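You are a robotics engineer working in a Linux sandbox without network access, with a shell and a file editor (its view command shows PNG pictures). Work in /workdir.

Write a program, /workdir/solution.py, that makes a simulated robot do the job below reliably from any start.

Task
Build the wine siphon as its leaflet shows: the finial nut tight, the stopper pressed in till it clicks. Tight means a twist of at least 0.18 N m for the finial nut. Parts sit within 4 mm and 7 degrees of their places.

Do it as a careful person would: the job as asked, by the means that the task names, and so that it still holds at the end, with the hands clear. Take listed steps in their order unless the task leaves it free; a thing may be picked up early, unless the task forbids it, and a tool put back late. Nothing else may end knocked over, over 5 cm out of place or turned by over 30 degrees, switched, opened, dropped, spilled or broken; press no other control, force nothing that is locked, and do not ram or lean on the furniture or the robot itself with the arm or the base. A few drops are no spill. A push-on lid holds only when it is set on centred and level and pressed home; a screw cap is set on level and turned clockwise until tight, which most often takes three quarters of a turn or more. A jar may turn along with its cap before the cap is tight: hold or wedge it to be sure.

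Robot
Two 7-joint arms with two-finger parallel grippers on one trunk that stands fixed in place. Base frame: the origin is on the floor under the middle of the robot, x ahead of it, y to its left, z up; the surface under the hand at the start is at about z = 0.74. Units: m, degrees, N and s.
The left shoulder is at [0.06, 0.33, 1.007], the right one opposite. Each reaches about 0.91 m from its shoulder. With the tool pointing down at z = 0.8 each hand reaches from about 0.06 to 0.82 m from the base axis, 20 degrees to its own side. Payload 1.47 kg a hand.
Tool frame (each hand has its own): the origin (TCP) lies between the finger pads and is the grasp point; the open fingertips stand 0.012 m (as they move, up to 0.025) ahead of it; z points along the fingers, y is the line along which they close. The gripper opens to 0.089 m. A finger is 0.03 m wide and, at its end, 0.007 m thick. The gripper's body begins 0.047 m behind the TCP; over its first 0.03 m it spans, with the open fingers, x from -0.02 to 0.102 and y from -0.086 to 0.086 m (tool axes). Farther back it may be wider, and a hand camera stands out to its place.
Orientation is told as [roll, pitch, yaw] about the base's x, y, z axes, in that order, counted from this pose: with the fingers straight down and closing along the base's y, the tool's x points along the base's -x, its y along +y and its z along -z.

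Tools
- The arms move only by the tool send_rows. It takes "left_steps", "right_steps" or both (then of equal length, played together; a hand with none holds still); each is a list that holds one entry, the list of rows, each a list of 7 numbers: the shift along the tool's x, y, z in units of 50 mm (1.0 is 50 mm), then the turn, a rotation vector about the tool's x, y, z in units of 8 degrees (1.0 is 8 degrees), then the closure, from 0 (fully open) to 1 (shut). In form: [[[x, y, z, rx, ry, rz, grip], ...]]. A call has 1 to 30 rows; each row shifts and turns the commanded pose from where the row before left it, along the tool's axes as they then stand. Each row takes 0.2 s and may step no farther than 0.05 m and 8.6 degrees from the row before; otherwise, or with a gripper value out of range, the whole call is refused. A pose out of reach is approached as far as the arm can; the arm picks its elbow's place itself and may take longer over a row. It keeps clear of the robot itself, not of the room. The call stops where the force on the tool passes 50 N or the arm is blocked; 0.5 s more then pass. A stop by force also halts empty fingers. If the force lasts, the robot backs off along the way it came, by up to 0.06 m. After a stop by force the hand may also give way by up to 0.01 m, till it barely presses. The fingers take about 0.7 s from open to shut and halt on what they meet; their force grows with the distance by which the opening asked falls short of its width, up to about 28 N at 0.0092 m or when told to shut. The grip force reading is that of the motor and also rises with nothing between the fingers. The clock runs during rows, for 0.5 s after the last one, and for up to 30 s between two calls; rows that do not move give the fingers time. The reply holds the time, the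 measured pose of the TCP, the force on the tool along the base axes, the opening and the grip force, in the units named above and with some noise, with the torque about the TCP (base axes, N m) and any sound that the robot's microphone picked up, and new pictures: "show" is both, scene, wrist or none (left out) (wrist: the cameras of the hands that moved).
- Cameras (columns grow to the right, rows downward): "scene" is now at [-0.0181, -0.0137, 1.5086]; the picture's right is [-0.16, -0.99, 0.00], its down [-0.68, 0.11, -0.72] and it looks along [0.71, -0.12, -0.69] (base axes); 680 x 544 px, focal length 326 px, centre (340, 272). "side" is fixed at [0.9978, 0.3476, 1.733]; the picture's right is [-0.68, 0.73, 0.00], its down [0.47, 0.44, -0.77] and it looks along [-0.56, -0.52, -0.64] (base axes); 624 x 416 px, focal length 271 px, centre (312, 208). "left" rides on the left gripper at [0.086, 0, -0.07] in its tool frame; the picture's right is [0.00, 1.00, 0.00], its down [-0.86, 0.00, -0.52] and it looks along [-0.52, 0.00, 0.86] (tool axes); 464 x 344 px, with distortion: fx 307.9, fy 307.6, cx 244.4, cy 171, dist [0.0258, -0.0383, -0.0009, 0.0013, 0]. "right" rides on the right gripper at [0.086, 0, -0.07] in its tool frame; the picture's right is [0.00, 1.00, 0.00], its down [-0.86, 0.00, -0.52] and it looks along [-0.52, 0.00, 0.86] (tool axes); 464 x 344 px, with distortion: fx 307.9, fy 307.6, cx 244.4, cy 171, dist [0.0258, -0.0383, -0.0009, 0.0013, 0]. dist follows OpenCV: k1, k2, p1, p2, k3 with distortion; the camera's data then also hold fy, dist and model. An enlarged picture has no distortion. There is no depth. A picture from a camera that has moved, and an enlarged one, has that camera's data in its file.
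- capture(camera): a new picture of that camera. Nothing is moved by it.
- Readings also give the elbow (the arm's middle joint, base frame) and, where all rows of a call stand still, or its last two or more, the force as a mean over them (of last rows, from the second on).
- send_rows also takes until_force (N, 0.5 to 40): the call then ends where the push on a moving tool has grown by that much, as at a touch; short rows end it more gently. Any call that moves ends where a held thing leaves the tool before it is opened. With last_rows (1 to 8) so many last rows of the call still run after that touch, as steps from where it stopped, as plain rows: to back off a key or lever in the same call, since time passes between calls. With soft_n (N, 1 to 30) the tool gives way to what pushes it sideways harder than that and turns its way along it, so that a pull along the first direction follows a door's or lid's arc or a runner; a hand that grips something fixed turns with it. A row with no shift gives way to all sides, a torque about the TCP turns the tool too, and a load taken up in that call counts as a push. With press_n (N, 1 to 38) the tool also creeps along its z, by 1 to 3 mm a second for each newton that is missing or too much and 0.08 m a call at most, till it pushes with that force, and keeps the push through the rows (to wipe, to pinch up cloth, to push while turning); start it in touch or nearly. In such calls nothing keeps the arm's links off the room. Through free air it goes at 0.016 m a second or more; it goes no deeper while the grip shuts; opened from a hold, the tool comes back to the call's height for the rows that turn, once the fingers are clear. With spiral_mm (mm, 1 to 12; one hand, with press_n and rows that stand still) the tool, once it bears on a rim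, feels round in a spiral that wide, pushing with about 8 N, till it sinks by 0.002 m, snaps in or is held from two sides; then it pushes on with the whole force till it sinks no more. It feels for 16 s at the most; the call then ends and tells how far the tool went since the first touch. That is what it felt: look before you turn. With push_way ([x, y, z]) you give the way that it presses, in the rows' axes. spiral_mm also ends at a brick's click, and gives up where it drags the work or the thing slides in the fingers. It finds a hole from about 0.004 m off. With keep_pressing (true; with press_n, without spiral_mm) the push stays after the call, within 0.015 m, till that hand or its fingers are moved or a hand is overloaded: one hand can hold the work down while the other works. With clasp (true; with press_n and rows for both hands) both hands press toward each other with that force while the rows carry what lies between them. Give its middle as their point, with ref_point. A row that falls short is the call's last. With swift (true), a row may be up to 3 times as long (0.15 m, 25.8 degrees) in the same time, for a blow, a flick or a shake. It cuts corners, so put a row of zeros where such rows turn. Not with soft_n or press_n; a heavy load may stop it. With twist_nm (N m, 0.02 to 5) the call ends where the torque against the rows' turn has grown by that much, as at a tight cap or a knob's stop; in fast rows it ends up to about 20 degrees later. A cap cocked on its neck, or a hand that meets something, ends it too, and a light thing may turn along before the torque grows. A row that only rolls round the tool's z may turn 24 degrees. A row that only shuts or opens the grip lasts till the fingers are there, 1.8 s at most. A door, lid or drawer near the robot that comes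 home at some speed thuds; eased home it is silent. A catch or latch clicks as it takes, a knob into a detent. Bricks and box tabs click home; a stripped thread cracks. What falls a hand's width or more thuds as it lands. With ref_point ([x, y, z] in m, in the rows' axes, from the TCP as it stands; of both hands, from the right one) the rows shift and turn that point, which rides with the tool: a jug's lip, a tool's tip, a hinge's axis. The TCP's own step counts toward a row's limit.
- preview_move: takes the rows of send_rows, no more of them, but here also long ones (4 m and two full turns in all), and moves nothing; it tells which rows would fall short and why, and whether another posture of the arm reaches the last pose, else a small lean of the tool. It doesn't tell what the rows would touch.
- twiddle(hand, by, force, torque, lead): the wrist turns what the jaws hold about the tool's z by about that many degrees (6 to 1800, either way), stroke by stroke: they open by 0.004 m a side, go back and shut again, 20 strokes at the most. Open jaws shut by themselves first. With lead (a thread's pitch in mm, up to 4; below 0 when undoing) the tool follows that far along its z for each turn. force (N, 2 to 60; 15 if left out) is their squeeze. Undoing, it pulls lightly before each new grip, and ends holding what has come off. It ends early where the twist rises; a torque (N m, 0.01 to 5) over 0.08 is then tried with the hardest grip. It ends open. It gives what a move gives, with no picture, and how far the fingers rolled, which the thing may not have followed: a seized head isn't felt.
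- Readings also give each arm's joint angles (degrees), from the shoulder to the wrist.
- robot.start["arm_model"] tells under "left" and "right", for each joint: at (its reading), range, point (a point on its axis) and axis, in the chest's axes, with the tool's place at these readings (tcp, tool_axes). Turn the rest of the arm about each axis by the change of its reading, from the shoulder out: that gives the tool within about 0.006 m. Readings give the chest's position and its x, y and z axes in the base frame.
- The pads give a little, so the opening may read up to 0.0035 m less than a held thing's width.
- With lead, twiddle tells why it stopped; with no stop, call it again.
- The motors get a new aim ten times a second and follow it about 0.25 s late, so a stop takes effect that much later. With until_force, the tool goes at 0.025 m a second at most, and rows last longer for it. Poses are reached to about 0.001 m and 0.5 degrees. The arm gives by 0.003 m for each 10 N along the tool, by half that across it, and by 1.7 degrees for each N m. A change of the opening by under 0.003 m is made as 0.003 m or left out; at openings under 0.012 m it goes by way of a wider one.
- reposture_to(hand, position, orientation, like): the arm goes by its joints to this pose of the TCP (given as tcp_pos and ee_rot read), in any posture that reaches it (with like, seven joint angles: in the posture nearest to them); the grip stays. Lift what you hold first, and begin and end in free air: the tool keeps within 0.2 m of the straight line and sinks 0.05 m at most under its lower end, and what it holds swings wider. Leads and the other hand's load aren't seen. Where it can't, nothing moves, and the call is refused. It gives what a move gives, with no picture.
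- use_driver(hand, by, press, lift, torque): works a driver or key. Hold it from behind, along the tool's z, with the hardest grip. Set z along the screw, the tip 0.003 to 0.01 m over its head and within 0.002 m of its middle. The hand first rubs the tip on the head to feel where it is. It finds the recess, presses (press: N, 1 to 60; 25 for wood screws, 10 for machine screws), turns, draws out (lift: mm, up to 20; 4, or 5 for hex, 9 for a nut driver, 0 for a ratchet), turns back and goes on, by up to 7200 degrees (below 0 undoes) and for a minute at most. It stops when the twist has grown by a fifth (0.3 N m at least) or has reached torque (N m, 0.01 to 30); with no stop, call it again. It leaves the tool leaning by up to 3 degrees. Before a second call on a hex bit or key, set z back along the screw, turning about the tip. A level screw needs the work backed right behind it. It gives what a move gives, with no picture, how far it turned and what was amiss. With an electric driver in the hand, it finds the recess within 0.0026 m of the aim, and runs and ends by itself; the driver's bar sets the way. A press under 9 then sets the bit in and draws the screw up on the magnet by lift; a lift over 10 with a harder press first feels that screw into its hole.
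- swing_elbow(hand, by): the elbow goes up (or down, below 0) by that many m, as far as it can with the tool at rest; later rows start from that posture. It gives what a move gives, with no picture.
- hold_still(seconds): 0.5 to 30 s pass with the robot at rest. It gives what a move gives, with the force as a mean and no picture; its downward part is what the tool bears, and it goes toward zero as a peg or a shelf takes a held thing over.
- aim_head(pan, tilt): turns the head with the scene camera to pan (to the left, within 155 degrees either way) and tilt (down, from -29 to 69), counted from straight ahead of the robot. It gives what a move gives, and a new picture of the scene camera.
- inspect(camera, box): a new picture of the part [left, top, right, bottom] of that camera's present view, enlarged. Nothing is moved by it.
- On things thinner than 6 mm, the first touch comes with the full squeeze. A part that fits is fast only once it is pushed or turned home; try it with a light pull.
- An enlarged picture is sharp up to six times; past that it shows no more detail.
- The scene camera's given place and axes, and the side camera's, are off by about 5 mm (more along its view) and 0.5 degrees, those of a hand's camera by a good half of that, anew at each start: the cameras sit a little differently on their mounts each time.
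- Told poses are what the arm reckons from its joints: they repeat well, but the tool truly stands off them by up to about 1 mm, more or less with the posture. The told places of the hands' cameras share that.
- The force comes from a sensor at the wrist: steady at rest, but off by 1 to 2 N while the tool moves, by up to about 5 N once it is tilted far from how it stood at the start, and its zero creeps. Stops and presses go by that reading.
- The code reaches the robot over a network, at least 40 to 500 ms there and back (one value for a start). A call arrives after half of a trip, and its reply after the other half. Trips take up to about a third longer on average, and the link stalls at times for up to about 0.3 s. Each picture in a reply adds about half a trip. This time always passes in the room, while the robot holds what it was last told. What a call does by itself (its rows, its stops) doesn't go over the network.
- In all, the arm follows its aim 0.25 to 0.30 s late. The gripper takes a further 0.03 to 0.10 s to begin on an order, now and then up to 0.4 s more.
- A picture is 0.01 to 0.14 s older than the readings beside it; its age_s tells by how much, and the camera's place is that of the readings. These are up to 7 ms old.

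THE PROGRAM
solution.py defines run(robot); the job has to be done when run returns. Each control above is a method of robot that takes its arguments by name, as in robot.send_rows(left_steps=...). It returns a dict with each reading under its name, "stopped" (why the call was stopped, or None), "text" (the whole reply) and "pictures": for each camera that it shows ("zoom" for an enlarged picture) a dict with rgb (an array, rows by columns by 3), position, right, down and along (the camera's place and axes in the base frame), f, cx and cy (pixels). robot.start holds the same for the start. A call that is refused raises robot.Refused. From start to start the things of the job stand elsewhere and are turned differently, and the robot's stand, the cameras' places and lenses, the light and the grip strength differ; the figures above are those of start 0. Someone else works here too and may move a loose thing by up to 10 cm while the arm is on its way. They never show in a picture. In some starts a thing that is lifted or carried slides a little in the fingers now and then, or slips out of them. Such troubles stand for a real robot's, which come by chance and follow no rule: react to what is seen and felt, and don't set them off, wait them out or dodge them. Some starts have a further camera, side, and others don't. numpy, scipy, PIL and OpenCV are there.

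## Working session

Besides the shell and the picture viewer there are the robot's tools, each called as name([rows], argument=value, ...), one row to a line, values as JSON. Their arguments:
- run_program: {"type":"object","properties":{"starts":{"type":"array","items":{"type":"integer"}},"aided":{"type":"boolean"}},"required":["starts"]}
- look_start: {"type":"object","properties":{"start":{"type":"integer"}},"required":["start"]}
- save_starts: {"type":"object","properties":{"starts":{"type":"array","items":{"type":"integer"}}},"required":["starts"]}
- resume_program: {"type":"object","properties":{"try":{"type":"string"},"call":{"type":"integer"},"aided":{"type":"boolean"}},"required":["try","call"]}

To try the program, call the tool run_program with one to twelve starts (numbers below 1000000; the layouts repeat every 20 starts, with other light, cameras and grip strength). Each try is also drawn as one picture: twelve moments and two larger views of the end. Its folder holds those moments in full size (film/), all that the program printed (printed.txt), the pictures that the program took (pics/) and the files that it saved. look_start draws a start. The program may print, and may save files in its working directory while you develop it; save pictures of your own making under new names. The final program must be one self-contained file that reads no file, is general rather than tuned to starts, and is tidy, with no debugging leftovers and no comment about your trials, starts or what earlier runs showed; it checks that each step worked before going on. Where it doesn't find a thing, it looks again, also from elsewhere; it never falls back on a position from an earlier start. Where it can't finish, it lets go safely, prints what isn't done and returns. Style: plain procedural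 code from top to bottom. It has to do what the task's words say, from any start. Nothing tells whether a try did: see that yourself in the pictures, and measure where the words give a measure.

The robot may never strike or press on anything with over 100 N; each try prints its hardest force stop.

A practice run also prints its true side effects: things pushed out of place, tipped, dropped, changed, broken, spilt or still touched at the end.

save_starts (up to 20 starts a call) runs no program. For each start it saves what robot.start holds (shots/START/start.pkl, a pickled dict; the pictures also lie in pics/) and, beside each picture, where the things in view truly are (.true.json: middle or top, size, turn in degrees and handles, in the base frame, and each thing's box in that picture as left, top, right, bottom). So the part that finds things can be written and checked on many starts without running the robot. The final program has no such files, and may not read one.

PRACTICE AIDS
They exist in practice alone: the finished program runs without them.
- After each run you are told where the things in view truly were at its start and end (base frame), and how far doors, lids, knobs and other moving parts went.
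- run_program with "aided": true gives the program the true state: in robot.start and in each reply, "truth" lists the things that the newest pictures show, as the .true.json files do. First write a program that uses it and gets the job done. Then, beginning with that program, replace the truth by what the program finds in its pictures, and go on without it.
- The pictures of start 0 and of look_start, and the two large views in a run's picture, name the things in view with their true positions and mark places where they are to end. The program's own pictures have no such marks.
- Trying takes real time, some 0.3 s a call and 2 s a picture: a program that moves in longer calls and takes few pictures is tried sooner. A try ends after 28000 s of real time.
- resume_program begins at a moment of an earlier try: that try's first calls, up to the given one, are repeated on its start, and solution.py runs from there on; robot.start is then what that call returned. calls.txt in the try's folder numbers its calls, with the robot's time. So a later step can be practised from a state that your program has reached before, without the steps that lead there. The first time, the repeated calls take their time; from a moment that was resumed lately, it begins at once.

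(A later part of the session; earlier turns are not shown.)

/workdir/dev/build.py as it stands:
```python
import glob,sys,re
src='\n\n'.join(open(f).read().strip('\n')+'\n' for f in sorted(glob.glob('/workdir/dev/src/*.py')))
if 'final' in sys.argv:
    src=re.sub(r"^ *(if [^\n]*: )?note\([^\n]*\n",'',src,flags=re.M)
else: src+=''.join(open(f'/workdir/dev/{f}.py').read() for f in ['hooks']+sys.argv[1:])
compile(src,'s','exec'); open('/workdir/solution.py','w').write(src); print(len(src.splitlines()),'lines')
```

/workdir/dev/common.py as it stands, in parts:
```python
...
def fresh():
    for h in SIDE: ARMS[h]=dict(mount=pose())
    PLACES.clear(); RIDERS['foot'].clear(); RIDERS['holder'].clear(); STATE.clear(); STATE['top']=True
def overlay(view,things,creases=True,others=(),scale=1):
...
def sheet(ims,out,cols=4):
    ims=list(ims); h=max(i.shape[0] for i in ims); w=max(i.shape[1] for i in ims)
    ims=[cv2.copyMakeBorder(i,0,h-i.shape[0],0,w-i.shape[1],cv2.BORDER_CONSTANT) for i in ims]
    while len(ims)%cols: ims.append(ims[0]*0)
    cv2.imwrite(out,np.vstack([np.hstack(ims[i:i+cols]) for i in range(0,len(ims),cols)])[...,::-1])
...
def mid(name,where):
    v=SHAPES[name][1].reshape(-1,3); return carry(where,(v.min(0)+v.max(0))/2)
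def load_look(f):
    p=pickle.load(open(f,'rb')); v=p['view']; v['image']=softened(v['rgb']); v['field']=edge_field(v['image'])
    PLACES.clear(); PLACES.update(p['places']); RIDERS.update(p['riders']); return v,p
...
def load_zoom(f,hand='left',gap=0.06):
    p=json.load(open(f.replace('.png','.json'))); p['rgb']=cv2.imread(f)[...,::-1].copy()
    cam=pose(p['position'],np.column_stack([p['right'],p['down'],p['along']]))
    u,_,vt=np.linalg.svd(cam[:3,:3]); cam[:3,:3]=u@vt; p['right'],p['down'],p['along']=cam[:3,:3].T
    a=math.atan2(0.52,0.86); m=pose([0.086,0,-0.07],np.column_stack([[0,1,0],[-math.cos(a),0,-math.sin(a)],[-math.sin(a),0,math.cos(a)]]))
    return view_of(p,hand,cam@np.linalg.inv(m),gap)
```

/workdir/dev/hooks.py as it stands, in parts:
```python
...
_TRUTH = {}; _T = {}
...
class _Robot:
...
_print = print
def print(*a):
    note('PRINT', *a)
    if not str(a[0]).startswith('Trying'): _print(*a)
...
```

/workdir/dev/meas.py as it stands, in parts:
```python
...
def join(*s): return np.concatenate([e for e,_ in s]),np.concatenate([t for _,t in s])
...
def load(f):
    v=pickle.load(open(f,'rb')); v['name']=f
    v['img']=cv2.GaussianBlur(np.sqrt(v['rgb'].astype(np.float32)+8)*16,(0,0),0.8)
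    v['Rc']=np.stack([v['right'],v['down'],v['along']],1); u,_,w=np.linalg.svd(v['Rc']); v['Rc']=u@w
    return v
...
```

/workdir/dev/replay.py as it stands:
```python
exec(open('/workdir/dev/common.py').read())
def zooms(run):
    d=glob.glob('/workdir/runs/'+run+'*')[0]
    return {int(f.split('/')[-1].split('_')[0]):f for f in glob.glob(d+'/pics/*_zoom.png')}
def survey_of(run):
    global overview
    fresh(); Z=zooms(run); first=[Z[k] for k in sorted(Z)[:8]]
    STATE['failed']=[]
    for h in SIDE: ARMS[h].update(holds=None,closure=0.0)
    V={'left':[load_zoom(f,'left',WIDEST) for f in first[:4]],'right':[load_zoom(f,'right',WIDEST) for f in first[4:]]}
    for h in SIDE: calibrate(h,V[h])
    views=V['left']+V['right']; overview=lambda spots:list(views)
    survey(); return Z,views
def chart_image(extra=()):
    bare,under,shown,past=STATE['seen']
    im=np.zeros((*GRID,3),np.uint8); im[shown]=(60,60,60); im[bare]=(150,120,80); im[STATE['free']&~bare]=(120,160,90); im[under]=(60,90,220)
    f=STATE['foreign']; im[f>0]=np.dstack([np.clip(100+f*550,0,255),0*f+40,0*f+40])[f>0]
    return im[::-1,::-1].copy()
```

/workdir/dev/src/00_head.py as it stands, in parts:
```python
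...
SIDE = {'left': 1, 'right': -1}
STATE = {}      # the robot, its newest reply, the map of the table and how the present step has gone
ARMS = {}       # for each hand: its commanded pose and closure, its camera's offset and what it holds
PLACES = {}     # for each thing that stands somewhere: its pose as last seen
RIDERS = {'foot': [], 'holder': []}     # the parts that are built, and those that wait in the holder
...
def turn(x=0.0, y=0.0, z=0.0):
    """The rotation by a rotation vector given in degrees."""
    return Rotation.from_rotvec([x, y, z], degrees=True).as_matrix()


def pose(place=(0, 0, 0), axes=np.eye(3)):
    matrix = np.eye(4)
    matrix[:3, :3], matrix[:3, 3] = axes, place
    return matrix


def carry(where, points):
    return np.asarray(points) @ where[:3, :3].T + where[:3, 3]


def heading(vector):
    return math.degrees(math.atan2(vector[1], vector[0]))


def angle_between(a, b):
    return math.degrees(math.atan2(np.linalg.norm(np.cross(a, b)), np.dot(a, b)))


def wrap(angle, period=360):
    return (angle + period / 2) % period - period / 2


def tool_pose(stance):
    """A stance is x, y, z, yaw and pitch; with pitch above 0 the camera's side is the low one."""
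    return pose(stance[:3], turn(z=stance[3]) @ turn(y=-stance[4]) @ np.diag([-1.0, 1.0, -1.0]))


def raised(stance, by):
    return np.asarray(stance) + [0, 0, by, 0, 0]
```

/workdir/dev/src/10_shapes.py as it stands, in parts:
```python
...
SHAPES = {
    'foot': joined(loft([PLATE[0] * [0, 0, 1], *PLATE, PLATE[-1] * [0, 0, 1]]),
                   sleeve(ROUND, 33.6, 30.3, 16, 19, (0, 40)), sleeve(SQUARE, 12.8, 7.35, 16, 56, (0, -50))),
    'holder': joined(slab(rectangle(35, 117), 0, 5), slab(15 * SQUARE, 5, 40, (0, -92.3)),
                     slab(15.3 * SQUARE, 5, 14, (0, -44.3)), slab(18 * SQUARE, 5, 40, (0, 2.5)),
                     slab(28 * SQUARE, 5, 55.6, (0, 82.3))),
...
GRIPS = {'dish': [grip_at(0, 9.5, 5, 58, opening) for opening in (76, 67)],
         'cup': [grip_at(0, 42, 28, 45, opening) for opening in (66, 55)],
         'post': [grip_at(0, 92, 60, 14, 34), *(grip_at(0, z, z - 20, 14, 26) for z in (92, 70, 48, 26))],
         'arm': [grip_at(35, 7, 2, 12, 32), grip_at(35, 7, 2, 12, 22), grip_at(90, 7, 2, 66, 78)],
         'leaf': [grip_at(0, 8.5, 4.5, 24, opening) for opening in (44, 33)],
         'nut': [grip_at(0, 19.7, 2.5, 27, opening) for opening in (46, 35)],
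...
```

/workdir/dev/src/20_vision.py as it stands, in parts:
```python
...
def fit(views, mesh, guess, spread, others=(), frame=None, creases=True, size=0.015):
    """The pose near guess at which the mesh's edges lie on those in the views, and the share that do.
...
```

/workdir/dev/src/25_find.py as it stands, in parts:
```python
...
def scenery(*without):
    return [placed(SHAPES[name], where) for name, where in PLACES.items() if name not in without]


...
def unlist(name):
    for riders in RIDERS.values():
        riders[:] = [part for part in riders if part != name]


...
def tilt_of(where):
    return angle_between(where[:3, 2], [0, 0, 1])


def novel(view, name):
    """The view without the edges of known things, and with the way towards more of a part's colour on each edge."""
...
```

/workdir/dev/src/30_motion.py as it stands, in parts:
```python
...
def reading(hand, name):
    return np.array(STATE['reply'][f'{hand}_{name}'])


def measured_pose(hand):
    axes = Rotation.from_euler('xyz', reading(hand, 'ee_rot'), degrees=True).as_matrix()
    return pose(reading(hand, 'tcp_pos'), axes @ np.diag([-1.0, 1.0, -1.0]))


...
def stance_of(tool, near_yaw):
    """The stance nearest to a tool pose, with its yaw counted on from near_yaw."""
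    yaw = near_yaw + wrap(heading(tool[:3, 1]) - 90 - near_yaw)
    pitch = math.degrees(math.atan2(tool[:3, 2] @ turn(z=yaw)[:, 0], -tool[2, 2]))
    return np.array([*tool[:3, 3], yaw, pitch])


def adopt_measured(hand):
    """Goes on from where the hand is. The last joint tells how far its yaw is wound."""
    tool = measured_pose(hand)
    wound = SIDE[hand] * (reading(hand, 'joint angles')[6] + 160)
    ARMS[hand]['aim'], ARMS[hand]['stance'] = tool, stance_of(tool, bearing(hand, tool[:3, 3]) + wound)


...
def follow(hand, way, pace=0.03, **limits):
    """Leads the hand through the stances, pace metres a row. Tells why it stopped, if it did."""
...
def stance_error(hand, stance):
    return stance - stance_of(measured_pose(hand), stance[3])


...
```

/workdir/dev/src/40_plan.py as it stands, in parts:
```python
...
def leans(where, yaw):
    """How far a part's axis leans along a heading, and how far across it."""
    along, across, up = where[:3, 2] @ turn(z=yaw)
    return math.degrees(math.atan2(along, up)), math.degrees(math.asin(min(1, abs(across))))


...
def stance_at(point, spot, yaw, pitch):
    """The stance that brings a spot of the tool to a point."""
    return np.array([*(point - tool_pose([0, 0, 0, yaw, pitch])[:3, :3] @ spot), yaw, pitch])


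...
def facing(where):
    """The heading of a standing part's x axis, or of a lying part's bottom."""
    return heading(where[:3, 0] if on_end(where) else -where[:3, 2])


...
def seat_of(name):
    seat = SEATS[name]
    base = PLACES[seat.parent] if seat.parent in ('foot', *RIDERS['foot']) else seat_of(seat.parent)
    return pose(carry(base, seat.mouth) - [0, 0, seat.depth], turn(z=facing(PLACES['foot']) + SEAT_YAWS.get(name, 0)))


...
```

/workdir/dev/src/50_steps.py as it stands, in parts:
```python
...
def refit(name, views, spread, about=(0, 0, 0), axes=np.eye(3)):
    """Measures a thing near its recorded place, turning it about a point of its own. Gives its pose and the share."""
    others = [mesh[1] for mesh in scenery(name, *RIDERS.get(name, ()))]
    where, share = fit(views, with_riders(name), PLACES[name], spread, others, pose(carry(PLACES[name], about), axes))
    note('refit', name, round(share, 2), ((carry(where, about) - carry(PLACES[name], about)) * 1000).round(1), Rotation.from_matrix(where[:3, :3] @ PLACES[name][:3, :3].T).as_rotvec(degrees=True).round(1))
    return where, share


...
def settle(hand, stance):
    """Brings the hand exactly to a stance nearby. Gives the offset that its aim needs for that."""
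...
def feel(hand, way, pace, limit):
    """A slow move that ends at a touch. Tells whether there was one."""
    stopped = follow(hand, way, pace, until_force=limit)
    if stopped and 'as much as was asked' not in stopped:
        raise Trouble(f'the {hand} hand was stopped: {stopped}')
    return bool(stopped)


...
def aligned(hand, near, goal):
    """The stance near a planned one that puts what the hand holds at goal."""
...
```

```bash
cd /workdir; awk '$1>770 && $1<1110' runs/026_start306/log.txt | grep -vE "foot|holder" | cut -c1-130 | awk 'NR<=60 || /insert|lower|press|sits|HEARD|SLID|centre/'; echo; awk '$1>610 && $1<652' runs/026_start300/log.txt | cut -c1-200; cd dev; cat vs.py; python3 vs.py 026_start306 66 67 68 69 70 71
```

```text
 774.9 L63 refit stopper 0.88 [-0.1 -0.   0. ] [0.  0.1 0. ]
 774.9 L63       true err stopper [0.  0.  0.5] tilt 0.1 0
 778.5 L64 refit stopper 0.89 [0.2 0.2 0. ] [0.1 0.1 0. ]
 778.5 L64       true err stopper [ 0.2 -0.1  0.5] tilt 0.2 0
 792.0 L64 gripped stopper 0.0253 [-2.4  0.4  0.4 -0.  -0.1] [   3.   46.    4.   84.   37.   57. -114.] [0.31 0.31 1.17]
 800.4 L65 refit stopper 0.69 [ 0.1  0.7 -0. ] [-0.2  0.2  0. ]
 800.4 L65       true err stopper [0.3 0.8 0.5] tilt 0.2 2
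 800.4 L65 refit stopper 0.59 [-0.4  0.9 -6.9] [ 0.9  1.2 -0. ]
 800.4 L65       true err stopper [-0.3  1.2 -6.3] tilt 1.3 2
 800.4 L65 refit stopper 0.74 [-0.2  0.3 -5.5] [ 3.8  4.1 -0. ]
 800.4 L65       true err stopper [-0.4  0.9 -4.9] tilt 5.4 2
 800.4 L65 refit stopper 0.55 [-0.9  1.  -7.2] [24.6 25.9  0.5]
 800.4 L65       true err stopper [-3.1  3.4 -5.6] tilt 35.5 2
 800.4 L65 refit tube 0.91 [-0.2  0.4  0. ] [0.1 0.1 0. ]
 800.4 L65       true err tube [ 0.5  1.9 -0.1] tilt 0.9 1
 803.7 L66 refit stopper 0.64 [ 0.3  0.1 -0.1] [ 0.   0.7 -0. ]
 803.7 L66       true err stopper [0.1 0.5 0.2] tilt 0.3 2
 803.7 L66 refit stopper 0.61 [-0.   0.3 -6.8] [1.8 2.  0. ]
 803.7 L66       true err stopper [-0.4  0.9 -6.4] tilt 2.5 2
 803.7 L66 refit stopper 0.68 [ 0.1  0.2 -6.5] [2.6 3.7 0.2]
 803.7 L66       true err stopper [-0.4  0.9 -6.2] tilt 4.3 2
 803.7 L66 refit stopper 0.78 [ -1.3   1.1 -15.9] [27.2 27.4  0.1]
 803.7 L66       true err stopper [ -3.9   3.9 -14.4] tilt 38.4 2
 803.7 L66 SLID stopper
 803.7 L66 refit tube 0.76 [0.1 0.1 0. ] [ 0.2  0.2 -0. ]
 803.7 L66       true err tube [ 0.6  1.8 -0.1] tilt 1.2 1
 803.7 L66 insert stopper
 815.2 L66 lower 3 False -6.0 [0.1 0.  0.1]
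 822.4 L67 refit stopper 0.64 [-1.   0.9 -0.4] [ 0.4  0.6 -0. ]
 822.4 L67       true err stopper [  3.2  -2.4 -15.8] tilt 0.8 38
 822.4 L67 refit stopper 0.66 [-0.8  0.9 -0.9] [ 0.5  1.  -0. ]
 822.4 L67       true err stopper [  3.3  -2.3 -16.3] tilt 1.2 38
 822.4 L67 refit stopper 0.69 [-0.6  0.8 -0.9] [4.  5.  0.1]
 822.4 L67       true err stopper [  3.1  -2.1 -16.2] tilt 6.5 38
 822.4 L67 SLID stopper
 822.4 L67 refit stopper 0.65 [-0.5  0.6 -0.3] [11.7 13.3  0.2]
 822.4 L67       true err stopper [  2.4  -1.6 -15.4] tilt 17.8 38
 822.4 L67 refit tube 0.74 [ 0.2  0.1 -0. ] [-0.  0.  0.]
 822.4 L67       true err tube [ 0.3  2.  -0.1] tilt 1.1 1
 826.0 L68 refit stopper 0.71 [-0.1  0.1  0.1] [ 0.   0.2 -0. ]
 826.0 L68       true err stopper [  3.5  -4.  -15. ] tilt 0.8 45
 826.0 L68 refit stopper 0.72 [-0.5  0.5  1. ] [ 0.1  0.4 -0.1]
 826.0 L68       true err stopper [  3.1  -3.6 -14.2] tilt 0.9 45
 826.0 L68 refit stopper 0.71 [-0.4  0.5  1.2] [ 0.9  1.6 -0. ]
 826.0 L68       true err stopper [  3.   -3.5 -14. ] tilt 2.2 45
 826.0 L68 refit stopper 0.71 [-0.7  0.8  1.9] [ 0.6  1.5 -0.2]
 826.0 L68       true err stopper [  2.7  -3.2 -13.3] tilt 2.0 45
 826.0 L68 refit tube 0.69 [0.2 0.1 0. ] [-0.1 -0.1  0. ]
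 826.0 L68       true err tube [ 0.3  1.9 -0.1] tilt 1.0 1
 826.0 L68 insert stopper
 836.8 L68 lower 3 False -5.9 [0.2 0.  0. ]
 844.1 L69 refit stopper 0.76 [-0.   0.1  0.2] [-0.1  0.2 -0. ]
 844.1 L69       true err stopper [  4.1  -3.8 -15.9] tilt 0.9 45
 844.1 L69 refit tube 0.83 [-0.1  0.1  0. ] [-0.1 -0.   0. ]
 844.1 L69       true err tube [ 0.2  1.9 -0.1] tilt 0.9 1
 847.2 L70 refit stopper 0.7 [0.1 0.  0.2] [ 0.1  0.1 -0. ]
 847.2 L70       true err stopper [  4.2  -4.3 -15.6] tilt 0.7 45
 847.2 L70 refit stopper 0.71 [-0.3  0.5  1.2] [ 0.2  0.2 -0.1]
 847.2 L70       true err stopper [  3.9  -3.8 -14.6] tilt 0.6 45
 847.2 L70 refit stopper 0.7 [-0.3  0.5  1.1] [-1.1 -0.9 -0.1]
 847.2 L70 insert stopper
 863.2 L70 lower 3 False -6.0 [0.3 0.  0.3]
 865.7 L70 insert stopper
 875.0 L70 lower 3 False -5.0 [-0.2 -0.2  0. ]
 877.6 L70 insert stopper
 889.0 L70 lower 3 False -5.3 [ 0.  -0.5  0.2]
 891.6 L70 insert stopper
 897.1 L70 lower 3 False -4.9 [ 0.3  0.  -0.1]
 899.6 L70 insert stopper
 909.0 L70 lower 3 False -5.0 [-0.3  0.  -0.2]
 916.2 L71 SLID stopper
 919.5 L72 insert stopper
 927.9 L72 lower 3 False -5.2 [0.1 0.2 0.8]
 930.4 L72 insert stopper
 937.8 L72 lower 3 False -5.2 [0.2 0.5 1.3]
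 940.4 L72 insert stopper
 949.7 L72 lower 3 False -5.0 [0.1 0.1 0.3]
1005.8 L72 press [-0.2  2.1 31.9] [-0.5  0.6  5.1 -0.1  3.5] False
1011.1 L72 centre stopper [-3.9 -3. ]
1026.2 L73 sits stopper 0.75 [-1.1  1.4 -0. ] 0.4 True
1034.8 L73 lower 3 True 7.2 [0.  0.2 0.9]
1036.7 L73 lower 3.5 True 6.8 [0.1 0.6 1.4]
1083.2 L73 HEARD snap
1085.1 L73 press [-0.2  4.3 21.7] [ 0.9 -0.3  9.6 -0.4  2.5] True
1093.7 L74 sits stopper 0.98 [ 1.8 -0.6  0. ] 0.2 True

 623.6 L44 gripped cork 0.0589 [-0.9 -0.   1.5 -0.2 -0.1] [-22.  41.   9.  94.   6.  40. -65.] [ 0.28 -0.41  1.19]
 623.6 L44 STOP send_rows stopped in row 17 (right hand): the held thing left the tool; the commanded pose is now the measured one
 628.1 L44 PRINT Trying again, as the right hand was stopped: stopped in row 17 (right hand): the held thing left the tool; the commanded pose is now the measured one.
 628.1 L44 TROUBLE cork the right hand was stopped: stopped in row 17 (right hand): the held thing left the tool; the commanded pose is now the measured one
 632.4 L44 PRINT Trying again, as the cork has slipped.
 632.4 L44 TROUBLE cork the cork has slipped
 649.4 L47 fallen cork [(0.58, [0.78, -0.443, 0.761], 33), (0.57, [0.794, -0.441, 0.757], 14)] [0.25]
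import cv2,numpy as np,sys
# vs.py run n n n ... -> /tmp/a.png
ims=[];d=None
for a in sys.argv[1:]:
    if '_' in a: d=a; continue
    ims.append(cv2.resize(cv2.imread(f'/workdir/runs/{d}/v{int(a):03d}.jpg'),(522,392),interpolation=cv2.INTER_AREA))
c=min(3,len(ims))
while len(ims)%c: ims.append(ims[0]*0)
cv2.imwrite('/tmp/a.png',np.vstack([np.hstack(ims[i:i+c]) for i in range(0,len(ims),c)]))
```

View /tmp/a.png

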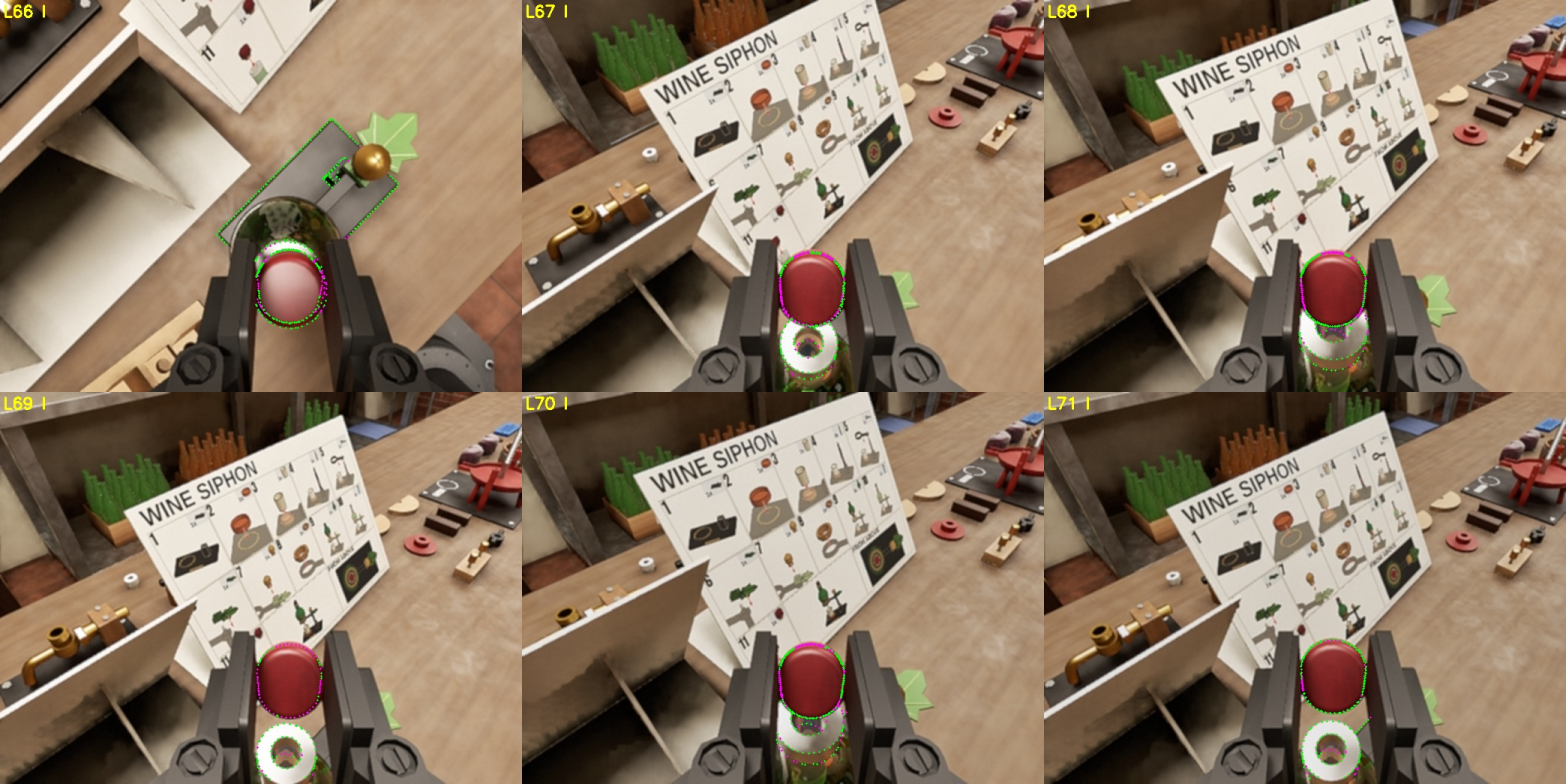

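```bash
cd /workdir/dev; cat > t_held.py <<'E'
exec(open('/workdir/dev/common.py').read())
from multiprocessing import Pool
SP=((0.4,0.3,0.4,0.5,1,0.5),(0.7,0.3,4,0.7,1.5,0.7),(0.7,0.3,4,1,7,1),(1,0.3,10,1.5,16,1.5))
def job(d):
    out=[]; taken=None; prev=None; last=None
    for f in sorted(glob.glob(d+'/v*.pkl'))[8:]:
        p=pickle.load(open(f,'rb')); name=p['holds']
        if not name: taken=None; last=None; continue
        if taken is None or name!=prev: taken=np.linalg.inv(p['view']['tool'])@p['places'][name]; last=None
        prev=name
        if name not in p['truth']: continue
        fresh(); v,p=load_look(f); t=p['truth'][name]; g=v['tool']@taken
        if np.linalg.norm(mid(name,g)-t['centre'])>0.05: continue
        others=[m[1] for m in scenery(name)]; pt=carry(g,GRIPS[name][0].point); T=v['tool'][:3,:3]; G=turn(z=heading(T[:,1])-90)
        nv=novel(v,name); sets=[[v],[nv]]
        if last is not None:
            M=v['tool']@np.linalg.inv(last['tool']); sets.append([nv,dict(last,camera=M@last['camera'],fingers=v['fingers'])])
        else: sets.append([nv])
        R=[]
        for k,views in enumerate(sets):
            if k==2 and len(views)==1: R.append(R[1]); continue
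            res=[]
            for j,spread in enumerate(SP):
                w,s=fit(views,SHAPES[name],g,spread,others,pose(pt,G if j else T))
                res.append((s,*((mid(name,w)-t['centre'])@G*1000),tilt_of(w)-t['tilt'],1000*np.linalg.norm(carry(w,GRIPS[name][0].point)-pt),angle_between(w[:3,2],g[:3,2])))
            R.append(res)
        out.append((d[-12:],f[-7:-4],name,np.array(R),np.r_[(mid(name,g)-t['centre'])@G*1000,tilt_of(g)-t['tilt']],last is not None))
        last=nv
    return out
if __name__=='__main__':
    ds=[d for d in sorted(glob.glob('/workdir/runs/02[01346]*')+glob.glob('/workdir/runs/019*')) if os.path.exists(d+'/v009.pkl') and pickle.load(open(d+'/v009.pkl','rb'))['truth']]
    print(len(ds))
    with Pool(2) as P: R=sum(P.map(job,ds,1),[])
    pickle.dump(R,open('/tmp/held.pkl','wb')); print(len(R))
E
time OMP_NUM_THREADS=1 timeout 570 python3 t_held.py; python3 - <<'E'
import pickle,numpy as np
np.set_printoptions(suppress=True,precision=1,linewidth=200)
R=pickle.load(open('/tmp/held.pkl','rb')); seen=set()
for r in R:
    d=r[4]
    if (abs(d[2])>3 or abs(d[3])>5 or np.hypot(*d[:2])>4.5) and abs(d[3])<100 and (r[0],r[2]) not in seen: seen.add((r[0],r[2])); print(r[0],r[1],r[2],d,(r[3][0,:,0]*100).round(),(r[3][1,:,0]*100).round())
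E
```

```text
64
1128
/019_start78 054 flask [0.3 0.4 6.2 0.2] [40. 70. 70. 70.] [30. 57. 57. 57.]
/019_start78 068 stopper [0.4 0.6 3.4 0.1] [79. 79. 77. 79.] [42. 42. 46. 33.]
021_start122 048 arm [-0.3 -0.5  6.1 -3.2] [39. 70. 77. 77.] [30. 54. 65. 66.]
021_start125 028 cup [ 2.7 -0.9  4.1 -0.7] [51. 64. 64. 63.] [33. 43. 43. 38.]
021_start127 073 post [-0.9 -0.1  5.3  4.8] [62. 78. 76. 77.] [55. 57. 68. 68.]
021_start128 019 nut [  0.1  -0.1   0.  -17.8] [28. 71. 65. 46.] [17. 43. 69. 36.]
021_start131 045 leaf [ -0.3  -0.7  -0.1 -11.8] [56. 56. 57. 59.] [37. 40. 43. 43.]
023_start200 033 post [ 27.9   0.5  41.3 -25.9] [35. 36. 62. 68.] [18. 21. 49. 65.]
023_start218 043 leaf [-0.2 -0.4  3.9 -4.6] [54. 76. 76. 75.] [48. 70. 69. 69.]
024_start200 060 stopper [-0.1 -0.7  4.6  0.3] [48. 73. 73. 74.] [38. 58. 59. 59.]
024_start204 020 cup [ 0.7 -0.4  4.5 -0.8] [44. 70. 70. 70.] [33. 56. 56. 56.]
024_start216 043 arm [ -1.    0.8   9.6 -10.5] [35. 51. 83. 84.] [28. 29. 74. 74.]
024_start218 050 nut [-0.8  0.2  3.   0.1] [72. 73. 74. 73.] [42. 44. 43. 44.]
024_start218 062 flask [ 0.3 -0.4  6.1  0.3] [46. 72. 73. 72.] [37. 58. 59. 57.]
024_start223 064 stopper [0.4 0.5 3.2 0.3] [80. 80. 81. 82.] [63. 69. 67. 68.]
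024_start224 045 nut [-1.3  0.2  3.6  0.2] [72. 73. 73. 73.] [47. 48. 49. 49.]
real	8m4.594s
user	15m32.331s
sys	0m6.523s
```

```bash
cd /workdir/dev; cat > t_held2.py <<'E'
import pickle,numpy as np
np.set_printoptions(suppress=True,precision=1,linewidth=200)
R=[r for r in pickle.load(open('/tmp/held.pkl','rb')) if abs(r[4][3])<100]
def pick(res,gain=0.1,thr=0.75,pen=0.1,swing=0,slide=0,order=(1,2,3)):
    k=0; share=res[0,0]-pen*max(0,res[0,5]-0.8)
    for j in order:
        s=res[j,0]-swing*res[j,6]-slide*res[j,5]
        if share<thr and s>share+gain: k=j; share=s
    return np.r_[res[k,1:5],k]
rules={'now':lambda r:pick(r[3][0]),'pen0':lambda r:pick(r[3][0],pen=0),'swing.004':lambda r:pick(r[3][0],swing=0.004),'g.08 sw.004 sl.004':lambda r:pick(r[3][0],gain=0.08,swing=0.004,slide=0.004),
 'g.06 sw.004 sl.008':lambda r:pick(r[3][0],gain=0.06,swing=0.004,slide=0.008),
 'novel':lambda r:pick(r[3][1]),'novel sw':lambda r:pick(r[3][1],gain=0.08,swing=0.004,slide=0.004),'joint':lambda r:pick(r[3][2]),'joint sw':lambda r:pick(r[3][2],gain=0.08,swing=0.004,slide=0.004),'joint sw g.05':lambda r:pick(r[3][2],gain=0.05,swing=0.004,slide=0.004)}
for lab,f in rules.items():
    E=np.array([f(r) for r in R]); xy=np.hypot(E[:,0],E[:,1]); bad=(xy>3.8)|(abs(E[:,2])>2.8)|(abs(E[:,3])>5)
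    print(f'{lab:20s} xy rms {np.sqrt(np.median(xy**2)):.2f} xy95 {np.percentile(xy,95):.2f} z95 {np.percentile(abs(E[:,2]),95):.2f} tilt95 {np.percentile(abs(E[:,3]),95):.2f} slid {int((E[:,4]>0).sum())} bad {bad.sum()}')
    print('      ',' '.join(f"{r[0][-3:]}/{r[1]}{r[2][:3]}:{int(e[4])}({np.hypot(*e[:2]):.0f},{e[2]:.0f},{e[3]:.0f})" for r,e,b in zip(R,E,bad) if b))
E
python3 t_held2.py
```

```text
now                  xy rms 0.75 xy95 1.79 z95 1.20 tilt95 0.99 slid 54 bad 17
       t68/011nut:2(0,-2,9) t73/015nut:2(1,0,6) t78/068sto:0(1,3,1) 127/019nut:2(1,0,7) 128/019nut:1(2,-4,-14) 131/045lea:0(1,0,-12) 131/046lea:0(1,1,-12) 200/033pos:2(20,41,-8) 201/015nut:2(1,-1,6) 213/015nut:2(1,-2,8) 217/015nut:2(1,0,7) 218/062nut:2(0,-1,7) 201/037pos:0(4,-0,0) 223/015nut:2(1,-2,10) 305/011nut:2(1,-2,6) 306/066sto:2(1,-6,4) 309/011nut:2(1,-1,7)
pen0                 xy rms 0.75 xy95 1.83 z95 1.13 tilt95 0.98 slid 35 bad 16
       t61/015nut:2(1,-1,8) t73/015nut:2(1,0,6) t78/068sto:0(1,3,1) 123/020nut:2(2,-0,8) 127/019nut:2(1,0,7) 128/019nut:1(2,-4,-14) 131/045lea:0(1,0,-12) 131/046lea:0(1,1,-12) 200/033pos:2(20,41,-8) 215/011nut:3(1,0,9) 217/015nut:2(1,0,7) 218/062nut:2(0,-1,7) 201/037pos:0(4,-0,0) 218/063fla:0(1,5,0) 306/066sto:2(1,-6,4) 309/011nut:2(1,-1,7)
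swing.004            xy rms 0.75 xy95 1.79 z95 1.19 tilt95 0.98 slid 49 bad 14
       t68/011nut:3(1,-1,8) t73/015nut:2(1,0,6) t78/068sto:0(1,3,1) 128/019nut:1(2,-4,-14) 131/045lea:0(1,0,-12) 131/046lea:0(1,1,-12) 200/033pos:2(20,41,-8) 213/015nut:2(1,-2,8) 217/015nut:2(1,0,7) 218/062nut:2(0,-1,7) 201/037pos:0(4,-0,0) 223/015nut:2(1,-2,10) 306/066sto:2(1,-6,4) 309/011nut:2(1,-1,7)
g.08 sw.004 sl.004   xy rms 0.75 xy95 1.79 z95 1.19 tilt95 0.98 slid 56 bad 14
       t68/011nut:3(1,-1,8) t73/015nut:2(1,0,6) t78/068sto:0(1,3,1) 127/019nut:2(1,0,7) 128/019nut:1(2,-4,-14) 131/045lea:0(1,0,-12) 131/046lea:0(1,1,-12) 200/033pos:2(20,41,-8) 201/015nut:3(1,-0,6) 217/015nut:2(1,0,7) 218/062nut:2(0,-1,7) 201/037pos:0(4,-0,0) 306/066sto:2(1,-6,4) 309/011nut:2(1,-1,7)
g.06 sw.004 sl.008   xy rms 0.74 xy95 1.79 z95 1.20 tilt95 0.98 slid 63 bad 15
       t68/011nut:2(0,-2,9) t73/015nut:2(1,0,6) t78/068sto:0(1,3,1) 127/019nut:2(1,0,7) 128/019nut:1(2,-4,-14) 131/045lea:0(1,0,-12) 131/046lea:0(1,1,-12) 200/033pos:2(20,41,-8) 201/015nut:2(1,-1,6) 217/015nut:2(1,0,7) 218/062nut:2(0,-1,7) 201/037pos:0(4,-0,0) 305/011nut:2(1,-2,6) 306/066sto:2(1,-6,4) 309/011nut:2(1,-1,7)
novel                xy rms 0.75 xy95 1.83 z95 1.15 tilt95 1.03 slid 64 bad 25
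       t61/015nut:2(1,-1,6) t73/015nut:2(1,-0,7) t78/068sto:0(1,3,1) t89/011nut:2(1,-1,10) 123/020nut:2(2,-0,8) 125/011nut:2(1,-1,6) 125/028cup:0(3,4,0) 126/091sto:1(1,-5,0) 128/019nut:2(2,-4,-11) 131/045lea:0(1,0,-12) 131/046lea:0(1,1,-12) 200/033pos:3(14,40,3) 206/065sto:2(1,-6,-1) 213/015nut:2(1,-2,8) 215/011nut:2(1,-1,9) 217/015nut:3(1,2,7) 218/062nut:2(0,-1,7) 219/015nut:2(0,-0,6) 201/037pos:0(4,-0,0) 206/068sto:3(2,2,20) 305/011nut:1(1,-3,1) 305/055tub:2(6,1,7) 305/060sto:3(4,-5,20) 306/061tub:3(6,-1,7) 309/011nut:2(1,-1,7)
novel sw             xy rms 0.75 xy95 1.79 z95 1.12 tilt95 0.97 slid 62 bad 18
       t61/015nut:2(1,-1,6) t73/015nut:2(1,-0,7) t78/068sto:0(1,3,1) t89/011nut:2(1,-1,10) 123/020nut:2(2,-0,8) 125/011nut:2(1,-1,6) 126/091sto:1(1,-5,0) 128/019nut:2(2,-4,-11) 131/045lea:0(1,0,-12) 131/046lea:0(1,1,-12) 200/033pos:3(14,40,3) 206/065sto:2(1,-6,-1) 215/011nut:2(1,-1,9) 217/015nut:3(1,2,7) 218/062nut:2(0,-1,7) 201/037pos:0(4,-0,0) 305/011nut:1(1,-3,1) 309/011nut:2(1,-1,7)
joint                xy rms 0.75 xy95 1.79 z95 1.25 tilt95 0.99 slid 60 bad 28
       t61/015nut:2(1,-1,6) t73/015nut:2(1,-0,7) t78/068sto:0(1,3,1) t89/011nut:2(1,-1,10) t89/064sto:3(1,-26,10) 122/048arm:0(1,5,-5) 123/020nut:2(2,-0,8) 125/011nut:2(1,-1,6) 125/028cup:0(3,4,0) 125/029cup:0(3,4,1) 126/091sto:1(1,-5,0) 128/019nut:2(2,-4,-11) 131/045lea:0(1,0,-12) 131/046lea:0(2,1,-12) 200/033pos:3(14,40,3) 206/065sto:1(1,-6,1) 213/015nut:2(1,-2,8) 215/011nut:2(1,-1,9) 217/015nut:3(1,2,7) 218/062nut:2(0,-1,7) 219/015nut:2(0,-0,6) 201/037pos:0(4,-0,0) 206/068sto:3(2,2,20) 305/011nut:1(1,-3,1) 305/055tub:2(6,1,7) 305/060sto:3(4,-5,20) 306/061tub:3(6,-2,7) 309/011nut:2(1,-1,7)
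joint sw             xy rms 0.75 xy95 1.78 z95 1.14 tilt95 0.97 slid 56 bad 20
       t61/015nut:2(1,-1,6) t73/015nut:2(1,-0,7) t78/068sto:0(1,3,1) t89/011nut:2(1,-1,10) 122/048arm:0(1,5,-5) 123/020nut:2(2,-0,8) 125/011nut:2(1,-1,6) 125/029cup:0(3,4,1) 126/091sto:1(1,-5,0) 128/019nut:2(2,-4,-11) 131/045lea:0(1,0,-12) 131/046lea:0(2,1,-12) 200/033pos:3(14,40,3) 206/065sto:1(1,-6,1) 215/011nut:2(1,-1,9) 217/015nut:3(1,2,7) 218/062nut:2(0,-1,7) 201/037pos:0(4,-0,0) 305/011nut:1(1,-3,1) 309/011nut:2(1,-1,7)
joint sw g.05        xy rms 0.75 xy95 1.81 z95 1.19 tilt95 0.98 slid 79 bad 23
       t61/015nut:2(1,-1,6) t63/015nut:1(1,-3,0) t73/015nut:3(1,1,6) t78/068sto:0(1,3,1) t89/011nut:3(1,-1,19) 122/048arm:0(1,5,-5) 125/075tub:3(6,1,7) 125/076tub:3(6,1,6) 126/078tub:2(6,0,6) 126/079tub:2(5,0,5) 126/091sto:1(1,-5,0) 128/019nut:2(2,-4,-11) 131/045lea:3(2,0,-11) 131/046lea:0(2,1,-12) 200/033pos:3(14,40,3) 206/065sto:1(1,-6,1) 215/011nut:2(1,-1,9) 217/015nut:3(1,2,7) 201/037pos:0(4,-0,0) 305/011nut:3(1,-2,6) 305/055tub:2(6,1,7) 306/061tub:3(6,-2,7) 309/011nut:2(1,-1,7)
```

```bash
cd /workdir/dev; cat > t3.py <<'E'
exec(open('/workdir/dev/replay.py').read())
_n=note
def note(*a): pass
Z,views=survey_of('025_start300')
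for n in ['dish','cup','post']: PLACES[n]=seat_of(n); unlist(n); RIDERS['foot'].append(n)
print('mount',(ARMS['right']['mount'][:3,3]*1000))
for k,gap in ((137,0.032),(139,0.032)):
    v=load_zoom(Z[k],'right',gap); w,s=refit('arm',[v],(3,3,0,0,0,2),GRIPS['arm'][0].point); PLACES['arm']=w; print(k,stance_of(v['tool'],0).round(4).tolist(),round(s,2),w[:3,3].round(4).tolist(),round(facing(w),1))
st=stance_of(v['tool'],0); 
ims=[]
for k in (146,149,162,164,176,178,225,227):
    v=load_zoom(Z[k],'right',0.011); st=stance_of(v['tool'],0)
    f,fs=refit('foot',[v],(3,3,0,0,0,1)); 
    g=pose(axes=turn(z=st[3])@turn(y=0)); g=v['tool']@np.linalg.inv(tool_pose([0,0,0,0,0]))@pose([0,0,0],turn(z=0 if abs(wrap(st[3]-90))<45 else 180)); g[:3,3]=carry(v['tool'],[0,0,0.021])-g[:3,:3]@GRIPS['arm'][0].point
    best=max((fit([v],SHAPES['arm'],g,sp,[],pose(carry(g,GRIPS['arm'][0].point),turn(z=st[3]))) for sp in ((4,0.5,3,0.7,2,0.7),(4,0.5,5,1,7,1),(4,0.5,5,1,12,1))),key=lambda r:r[1])
    w,s=best; print(k,(st*[1000,1000,1000,1,1]).round(1).tolist(),'foot',round(fs,2),(f[:2,3]*1000).round(1).tolist(),'arm',round(s,2),((w[:3,3]-carry(f,[0,-0.0497,0.151]))*1000).round(1).tolist(),'lean',np.round(leans(w,90),1).tolist(),'yaw',round(facing(w),1))
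    ims.append(overlay(v,[(SHAPES['arm'],w),(SHAPES['post'],f@pose([0,-0.05,0.016]))],scale=2)[100:500,300:680])
sheet(ims,'/tmp/a.png',4)
E
OMP_NUM_THREADS=1 python3 t3.py; grep -E "plan arm|gripped arm" ../runs/026_start300/log.txt
```

```text
mount [ 0.69  3.   -5.53]
137 [0.662, -0.2789, 0.8523, -168.9737, 0.0658] 0.82 [0.6983, -0.2738, 0.74] -169.2
139 [0.6615, -0.2784, 0.7924, -169.1115, -22.073] 0.74 [0.6976, -0.2739, 0.74] -169.0
146 [628.0, -103.8, 972.0, 90.3, -21.8] foot 0.46 [628.7, -89.8] arm 0.6 [-0.6, 0.0, 48.7] lean [0.4, 0.0] yaw 90.6
149 [628.4, -102.2, 931.8, 90.3, -20.9] foot 0.53 [629.1, -90.2] arm 0.53 [-0.5, -1.2, 14.3] lean [12.5, 0.6] yaw 90.4
162 [628.7, -101.6, 972.5, 89.8, -23.2] foot 0.53 [629.0, -90.3] arm 0.62 [0.1, 0.7, 56.0] lean [6.4, 0.2] yaw 89.9
164 [629.1, -102.0, 932.5, 89.8, -20.1] foot 0.59 [629.2, -90.0] arm 0.53 [-0.2, -1.6, 17.6] lean [14.2, 0.1] yaw 89.8
176 [629.0, -101.7, 972.1, 89.8, -22.2] foot 0.48 [628.9, -90.3] arm 0.62 [-0.1, 0.9, 51.3] lean [5.3, 0.3] yaw 90.0
178 [628.5, -101.3, 931.9, 89.8, -22.8] foot 0.53 [628.7, -89.7] arm 0.62 [-0.2, 0.6, 14.9] lean [5.7, 0.2] yaw 90.5
225 [629.1, -101.9, 971.9, 90.4, -22.2] foot 0.46 [628.7, -90.2] arm 0.68 [0.5, 0.9, 52.3] lean [3.4, 0.7] yaw 90.8
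227 [629.0, -102.7, 932.1, 89.9, -19.7] foot 0.53 [628.9, -89.7] arm 0.66 [-0.1, 0.8, 11.5] lean [1.3, 0.8] yaw 90.3
 284.9 L27 plan arm right [   0.662   -0.281    0.771 -169.111  -22.   ] [   0.629   -0.104    0.888 -269.906  -22.   ] [-8.5  0.  22.9] [0.035 0.    0.007] 0.032
 309.1 L29 gripped arm 0.0121 [-0.3 -1.6  0.1 -0.1  0.2] [-16.  34.  19. 116. -31.  11.  16.] [ 0.26 -0.37  1.22]
```

View /tmp/a.png

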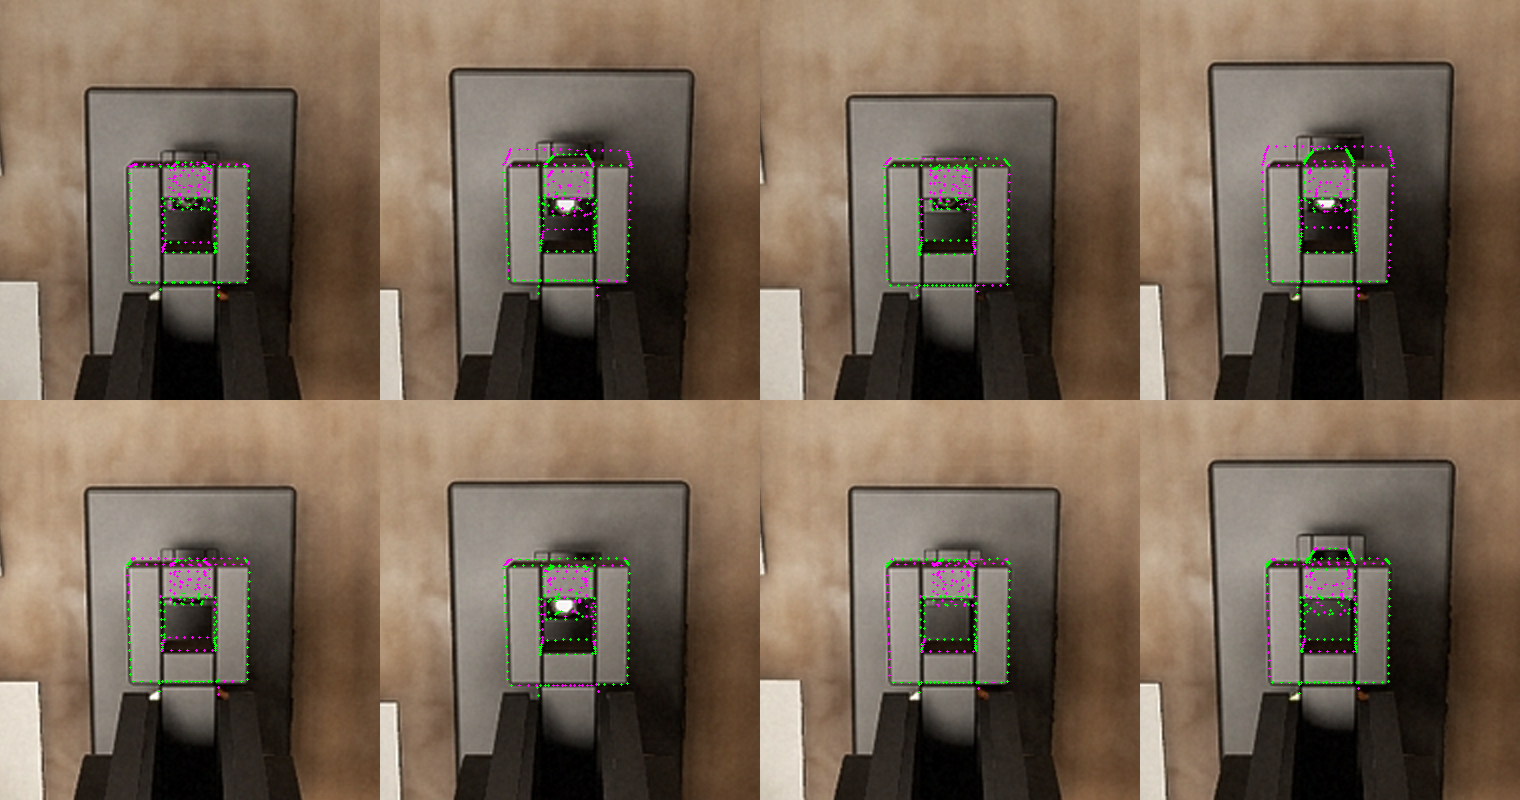

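```bash
cd /workdir; cat > solution.py <<'E'
def run(robot):
    r = robot.start
    print({k: v for k, v in r.items() if k.startswith('right') or k in ('stopped', 'time')})
    r = robot.hold_still(seconds=1.0)
    print({k: v for k, v in r.items() if k.startswith('right')})
    for cam in ('right', 'scene'):
        r = robot.capture(camera=cam)
        print([(t['name'], t['centre'], t.get('tilt')) for t in r.get('truth') or [] if t['name'] in ('ring arm', 'square iron post', 'siphon foot')])
E
```

```text
(no output)
```

resume_program(try="025_start300", call=127, aided=true)

```text
start 300: the program ran to its end; ended at 331 s after 3 calls; force stops 0; side effects: ws arm is still touched; picture: runs/027_start300/film.png
truly, at the start (base frame, m): copper drip dish middle [0.495, -0.07, 0.747], turned -24.0 degrees; stoneware tasting cup middle [0.498, 0.073, 0.764], turned 38.0 degrees; square iron post middle [0.633, 0.108, 0.813], turned -96.0 degrees; ring arm middle [0.644, -0.285, 0.746], turned 11.0 degrees; iron vine leaf middle [0.508, -0.331, 0.746], turned 18.0 degrees; cork ring middle [0.671, -0.467, 0.749], turned -94.0 degrees; siphon flask middle [0.65, 0.282, 0.823], turned 84.0 degrees; ice tube middle [0.642, 0.202, 0.786], turned 84.0 degrees; finial nut middle [0.503, -0.183, 0.753], turned -90.0 degrees; tube stopper middle [0.637, 0.156, 0.757], turned 84.0 degrees; siphon foot middle [0.63, -0.09, 0.768], turned -90.0 degrees; siphon leaflet middle [0.844, -0.341, 0.873], turned -86.0 degrees; parts holder middle [0.642, 0.2, 0.768], turned -96.0 degrees
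truly, at the end (base frame, m): copper drip dish middle [0.63, -0.049, 0.763], turned -24.0 degrees; stoneware tasting cup middle [0.63, -0.049, 0.784], turned 39.0 degrees; square iron post middle [0.63, -0.139, 0.824], turned -90.0 degrees; ring arm middle [0.63, -0.083, 0.868], turned -90.0 degrees; iron vine leaf middle [0.508, -0.331, 0.746], turned 18.0 degrees; cork ring middle [0.671, -0.467, 0.749], turned -94.0 degrees; siphon flask middle [0.65, 0.282, 0.823], turned 84.0 degrees; ice tube middle [0.642, 0.202, 0.786], turned 84.0 degrees; finial nut middle [0.496, -0.22, 0.757], turned 135.0 degrees; tube stopper middle [0.637, 0.156, 0.757], turned 84.0 degrees; siphon foot middle [0.63, -0.09, 0.768], turned -90.0 degrees; tap leaflet middle [0.811, 0.13, 0.873], turned 90.0 degrees; siphon leaflet middle [0.844, -0.341, 0.873], turned -86.0 degrees; parts holder middle [0.642, 0.2, 0.768], turned -96.0 degrees
{'stopped': "stopped in row 7 (right hand): the force on the tool changed by as much as was asked; the commanded pose now lies on the row's line, as far along as the tool got", 'time': 326.9, 'right_tcp_pos': [0.6292, -0.102, 0.8957], 'right_ee_rot': [-0.5, 23.3, 89.7], 'right_wrist_force': [1.0, -0.4, -1.8], 'right_torque': [0.15, 0.0, 0.03], 'right_finger_gap': 0.0121, 'right_gripper_force': 27.6, 'right_joint angles': [45.6, 43.8, -25.6, 70.5, -3.8, 78.5, 116.3], 'right_elbow': [0.242, -0.176, 1.186], "right joints allow a turn about the tool's z of": [80.0, -310.0]}
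{'right_tcp_pos': [0.6291, -0.102, 0.8958], 'right_ee_rot': [-0.4, 23.3, 89.7], 'right_wrist_force': [0.1, -0.7, -2.6], 'right_mean force': [0.12, -0.65, -2.43], 'right_torque': [0.14, 0.01, 0.02], 'right_finger_gap': 0.0121, 'right_gripper_force': 28.0, 'right_joint angles': [45.6, 43.8, -25.6, 70.4, -3.8, 78.6, 116.3], 'right_elbow': [0.242, -0.1759, 1.185]}
[('square iron post', [0.63, -0.139, 0.824], 1), ('ring arm', [0.63, -0.083, 0.868], 5), ('siphon foot', [0.63, -0.09, 0.768], 0)]
[('square iron post', [0.63, -0.139, 0.824], 1), ('ring arm', [0.63, -0.083, 0.868], 5), ('siphon foot', [0.63, -0.09, 0.768], 0)]
```

```bash
cd /workdir/dev; cat > x_jam.py <<'E'

def run(robot):
    STATE.update(robot=_Robot(robot), reply=robot.start, top=True, tried=('right', 0), axes=[], heard='', turns=0)
    for hand in SIDE:
        ARMS[hand] = dict(closure=0.0, mount=pose(), holds=None); adopt_measured(hand)
    h = 'right'; arm = ARMS[h]; arm['closure'] = 1.0
    st = arm['stance'].copy(); _print('start', st.round(4))
    g = stance_at([0.035, 0, 0.007], np.array([-0.0085, 0, 0.0229]), 0, -22.07)
    held = np.linalg.inv(tool_pose(g)); arm.update(holds='arm', held=held)
    def state(tag):
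        STATE['robot'].capture(camera='right'); a, p = _TRUTH['arm'], _TRUTH['post']
        _print(tag, 'tcp', (reading(h, 'tcp_pos') * 1000).round(1), 'pitch', round(stance_of(measured_pose(h), st[3])[4], 1), 'F', reading(h, 'wrist_force'), 'T', reading(h, 'torque'), 'arm', a['centre'], a['tilt'], 'post', p['centre'], p['tilt'])
    state('begin')
    hub = (tool_pose([0.6292, -0.102, 0.8957, st[3], -23.1]) @ held)[:3, 3]; _print('hub', hub.round(4))
    for dy, bias in TRIALS:
        goal = pose([hub[0], hub[1] + dy / 1000, 0.857], turn(z=90) @ turn(y=-bias))
        stance = aligned(h, st, goal)
        aim = raised(stance + settle(h, raised(stance, 0.038)), -0.006); state(f'--- dy {dy} bias {bias} over')
        t = feel(h, [[*aim[:2], *arm['stance'][2:]], aim], 0.002, 3)
        state(f'touch {t} short {-stance_error(h, stance)[2] * 1000:.1f}')
        here = measured_pose(h) @ held; down = pose(here[:3, 3], turn(z=90) @ turn(y=1.0)); s2 = aligned(h, st, down); s2[:2] += aim[:2] - stance[:2]
        follow(h, [s2, raised(s2, stance[2] + 0.04 - s2[2])], 0.003); state('lifted')
        if _TRUTH['post']['centre'][2] > 0.826 or _TRUTH['post']['tilt'] > 5: break
TRIALS = [(0, -1), (0, 0), (0, 1.5), (0, 3), (-1, 0), (-1, 2), (1, 0), (1, 2)]
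E
python3 build.py x_jam
```

```text
1903 lines
```

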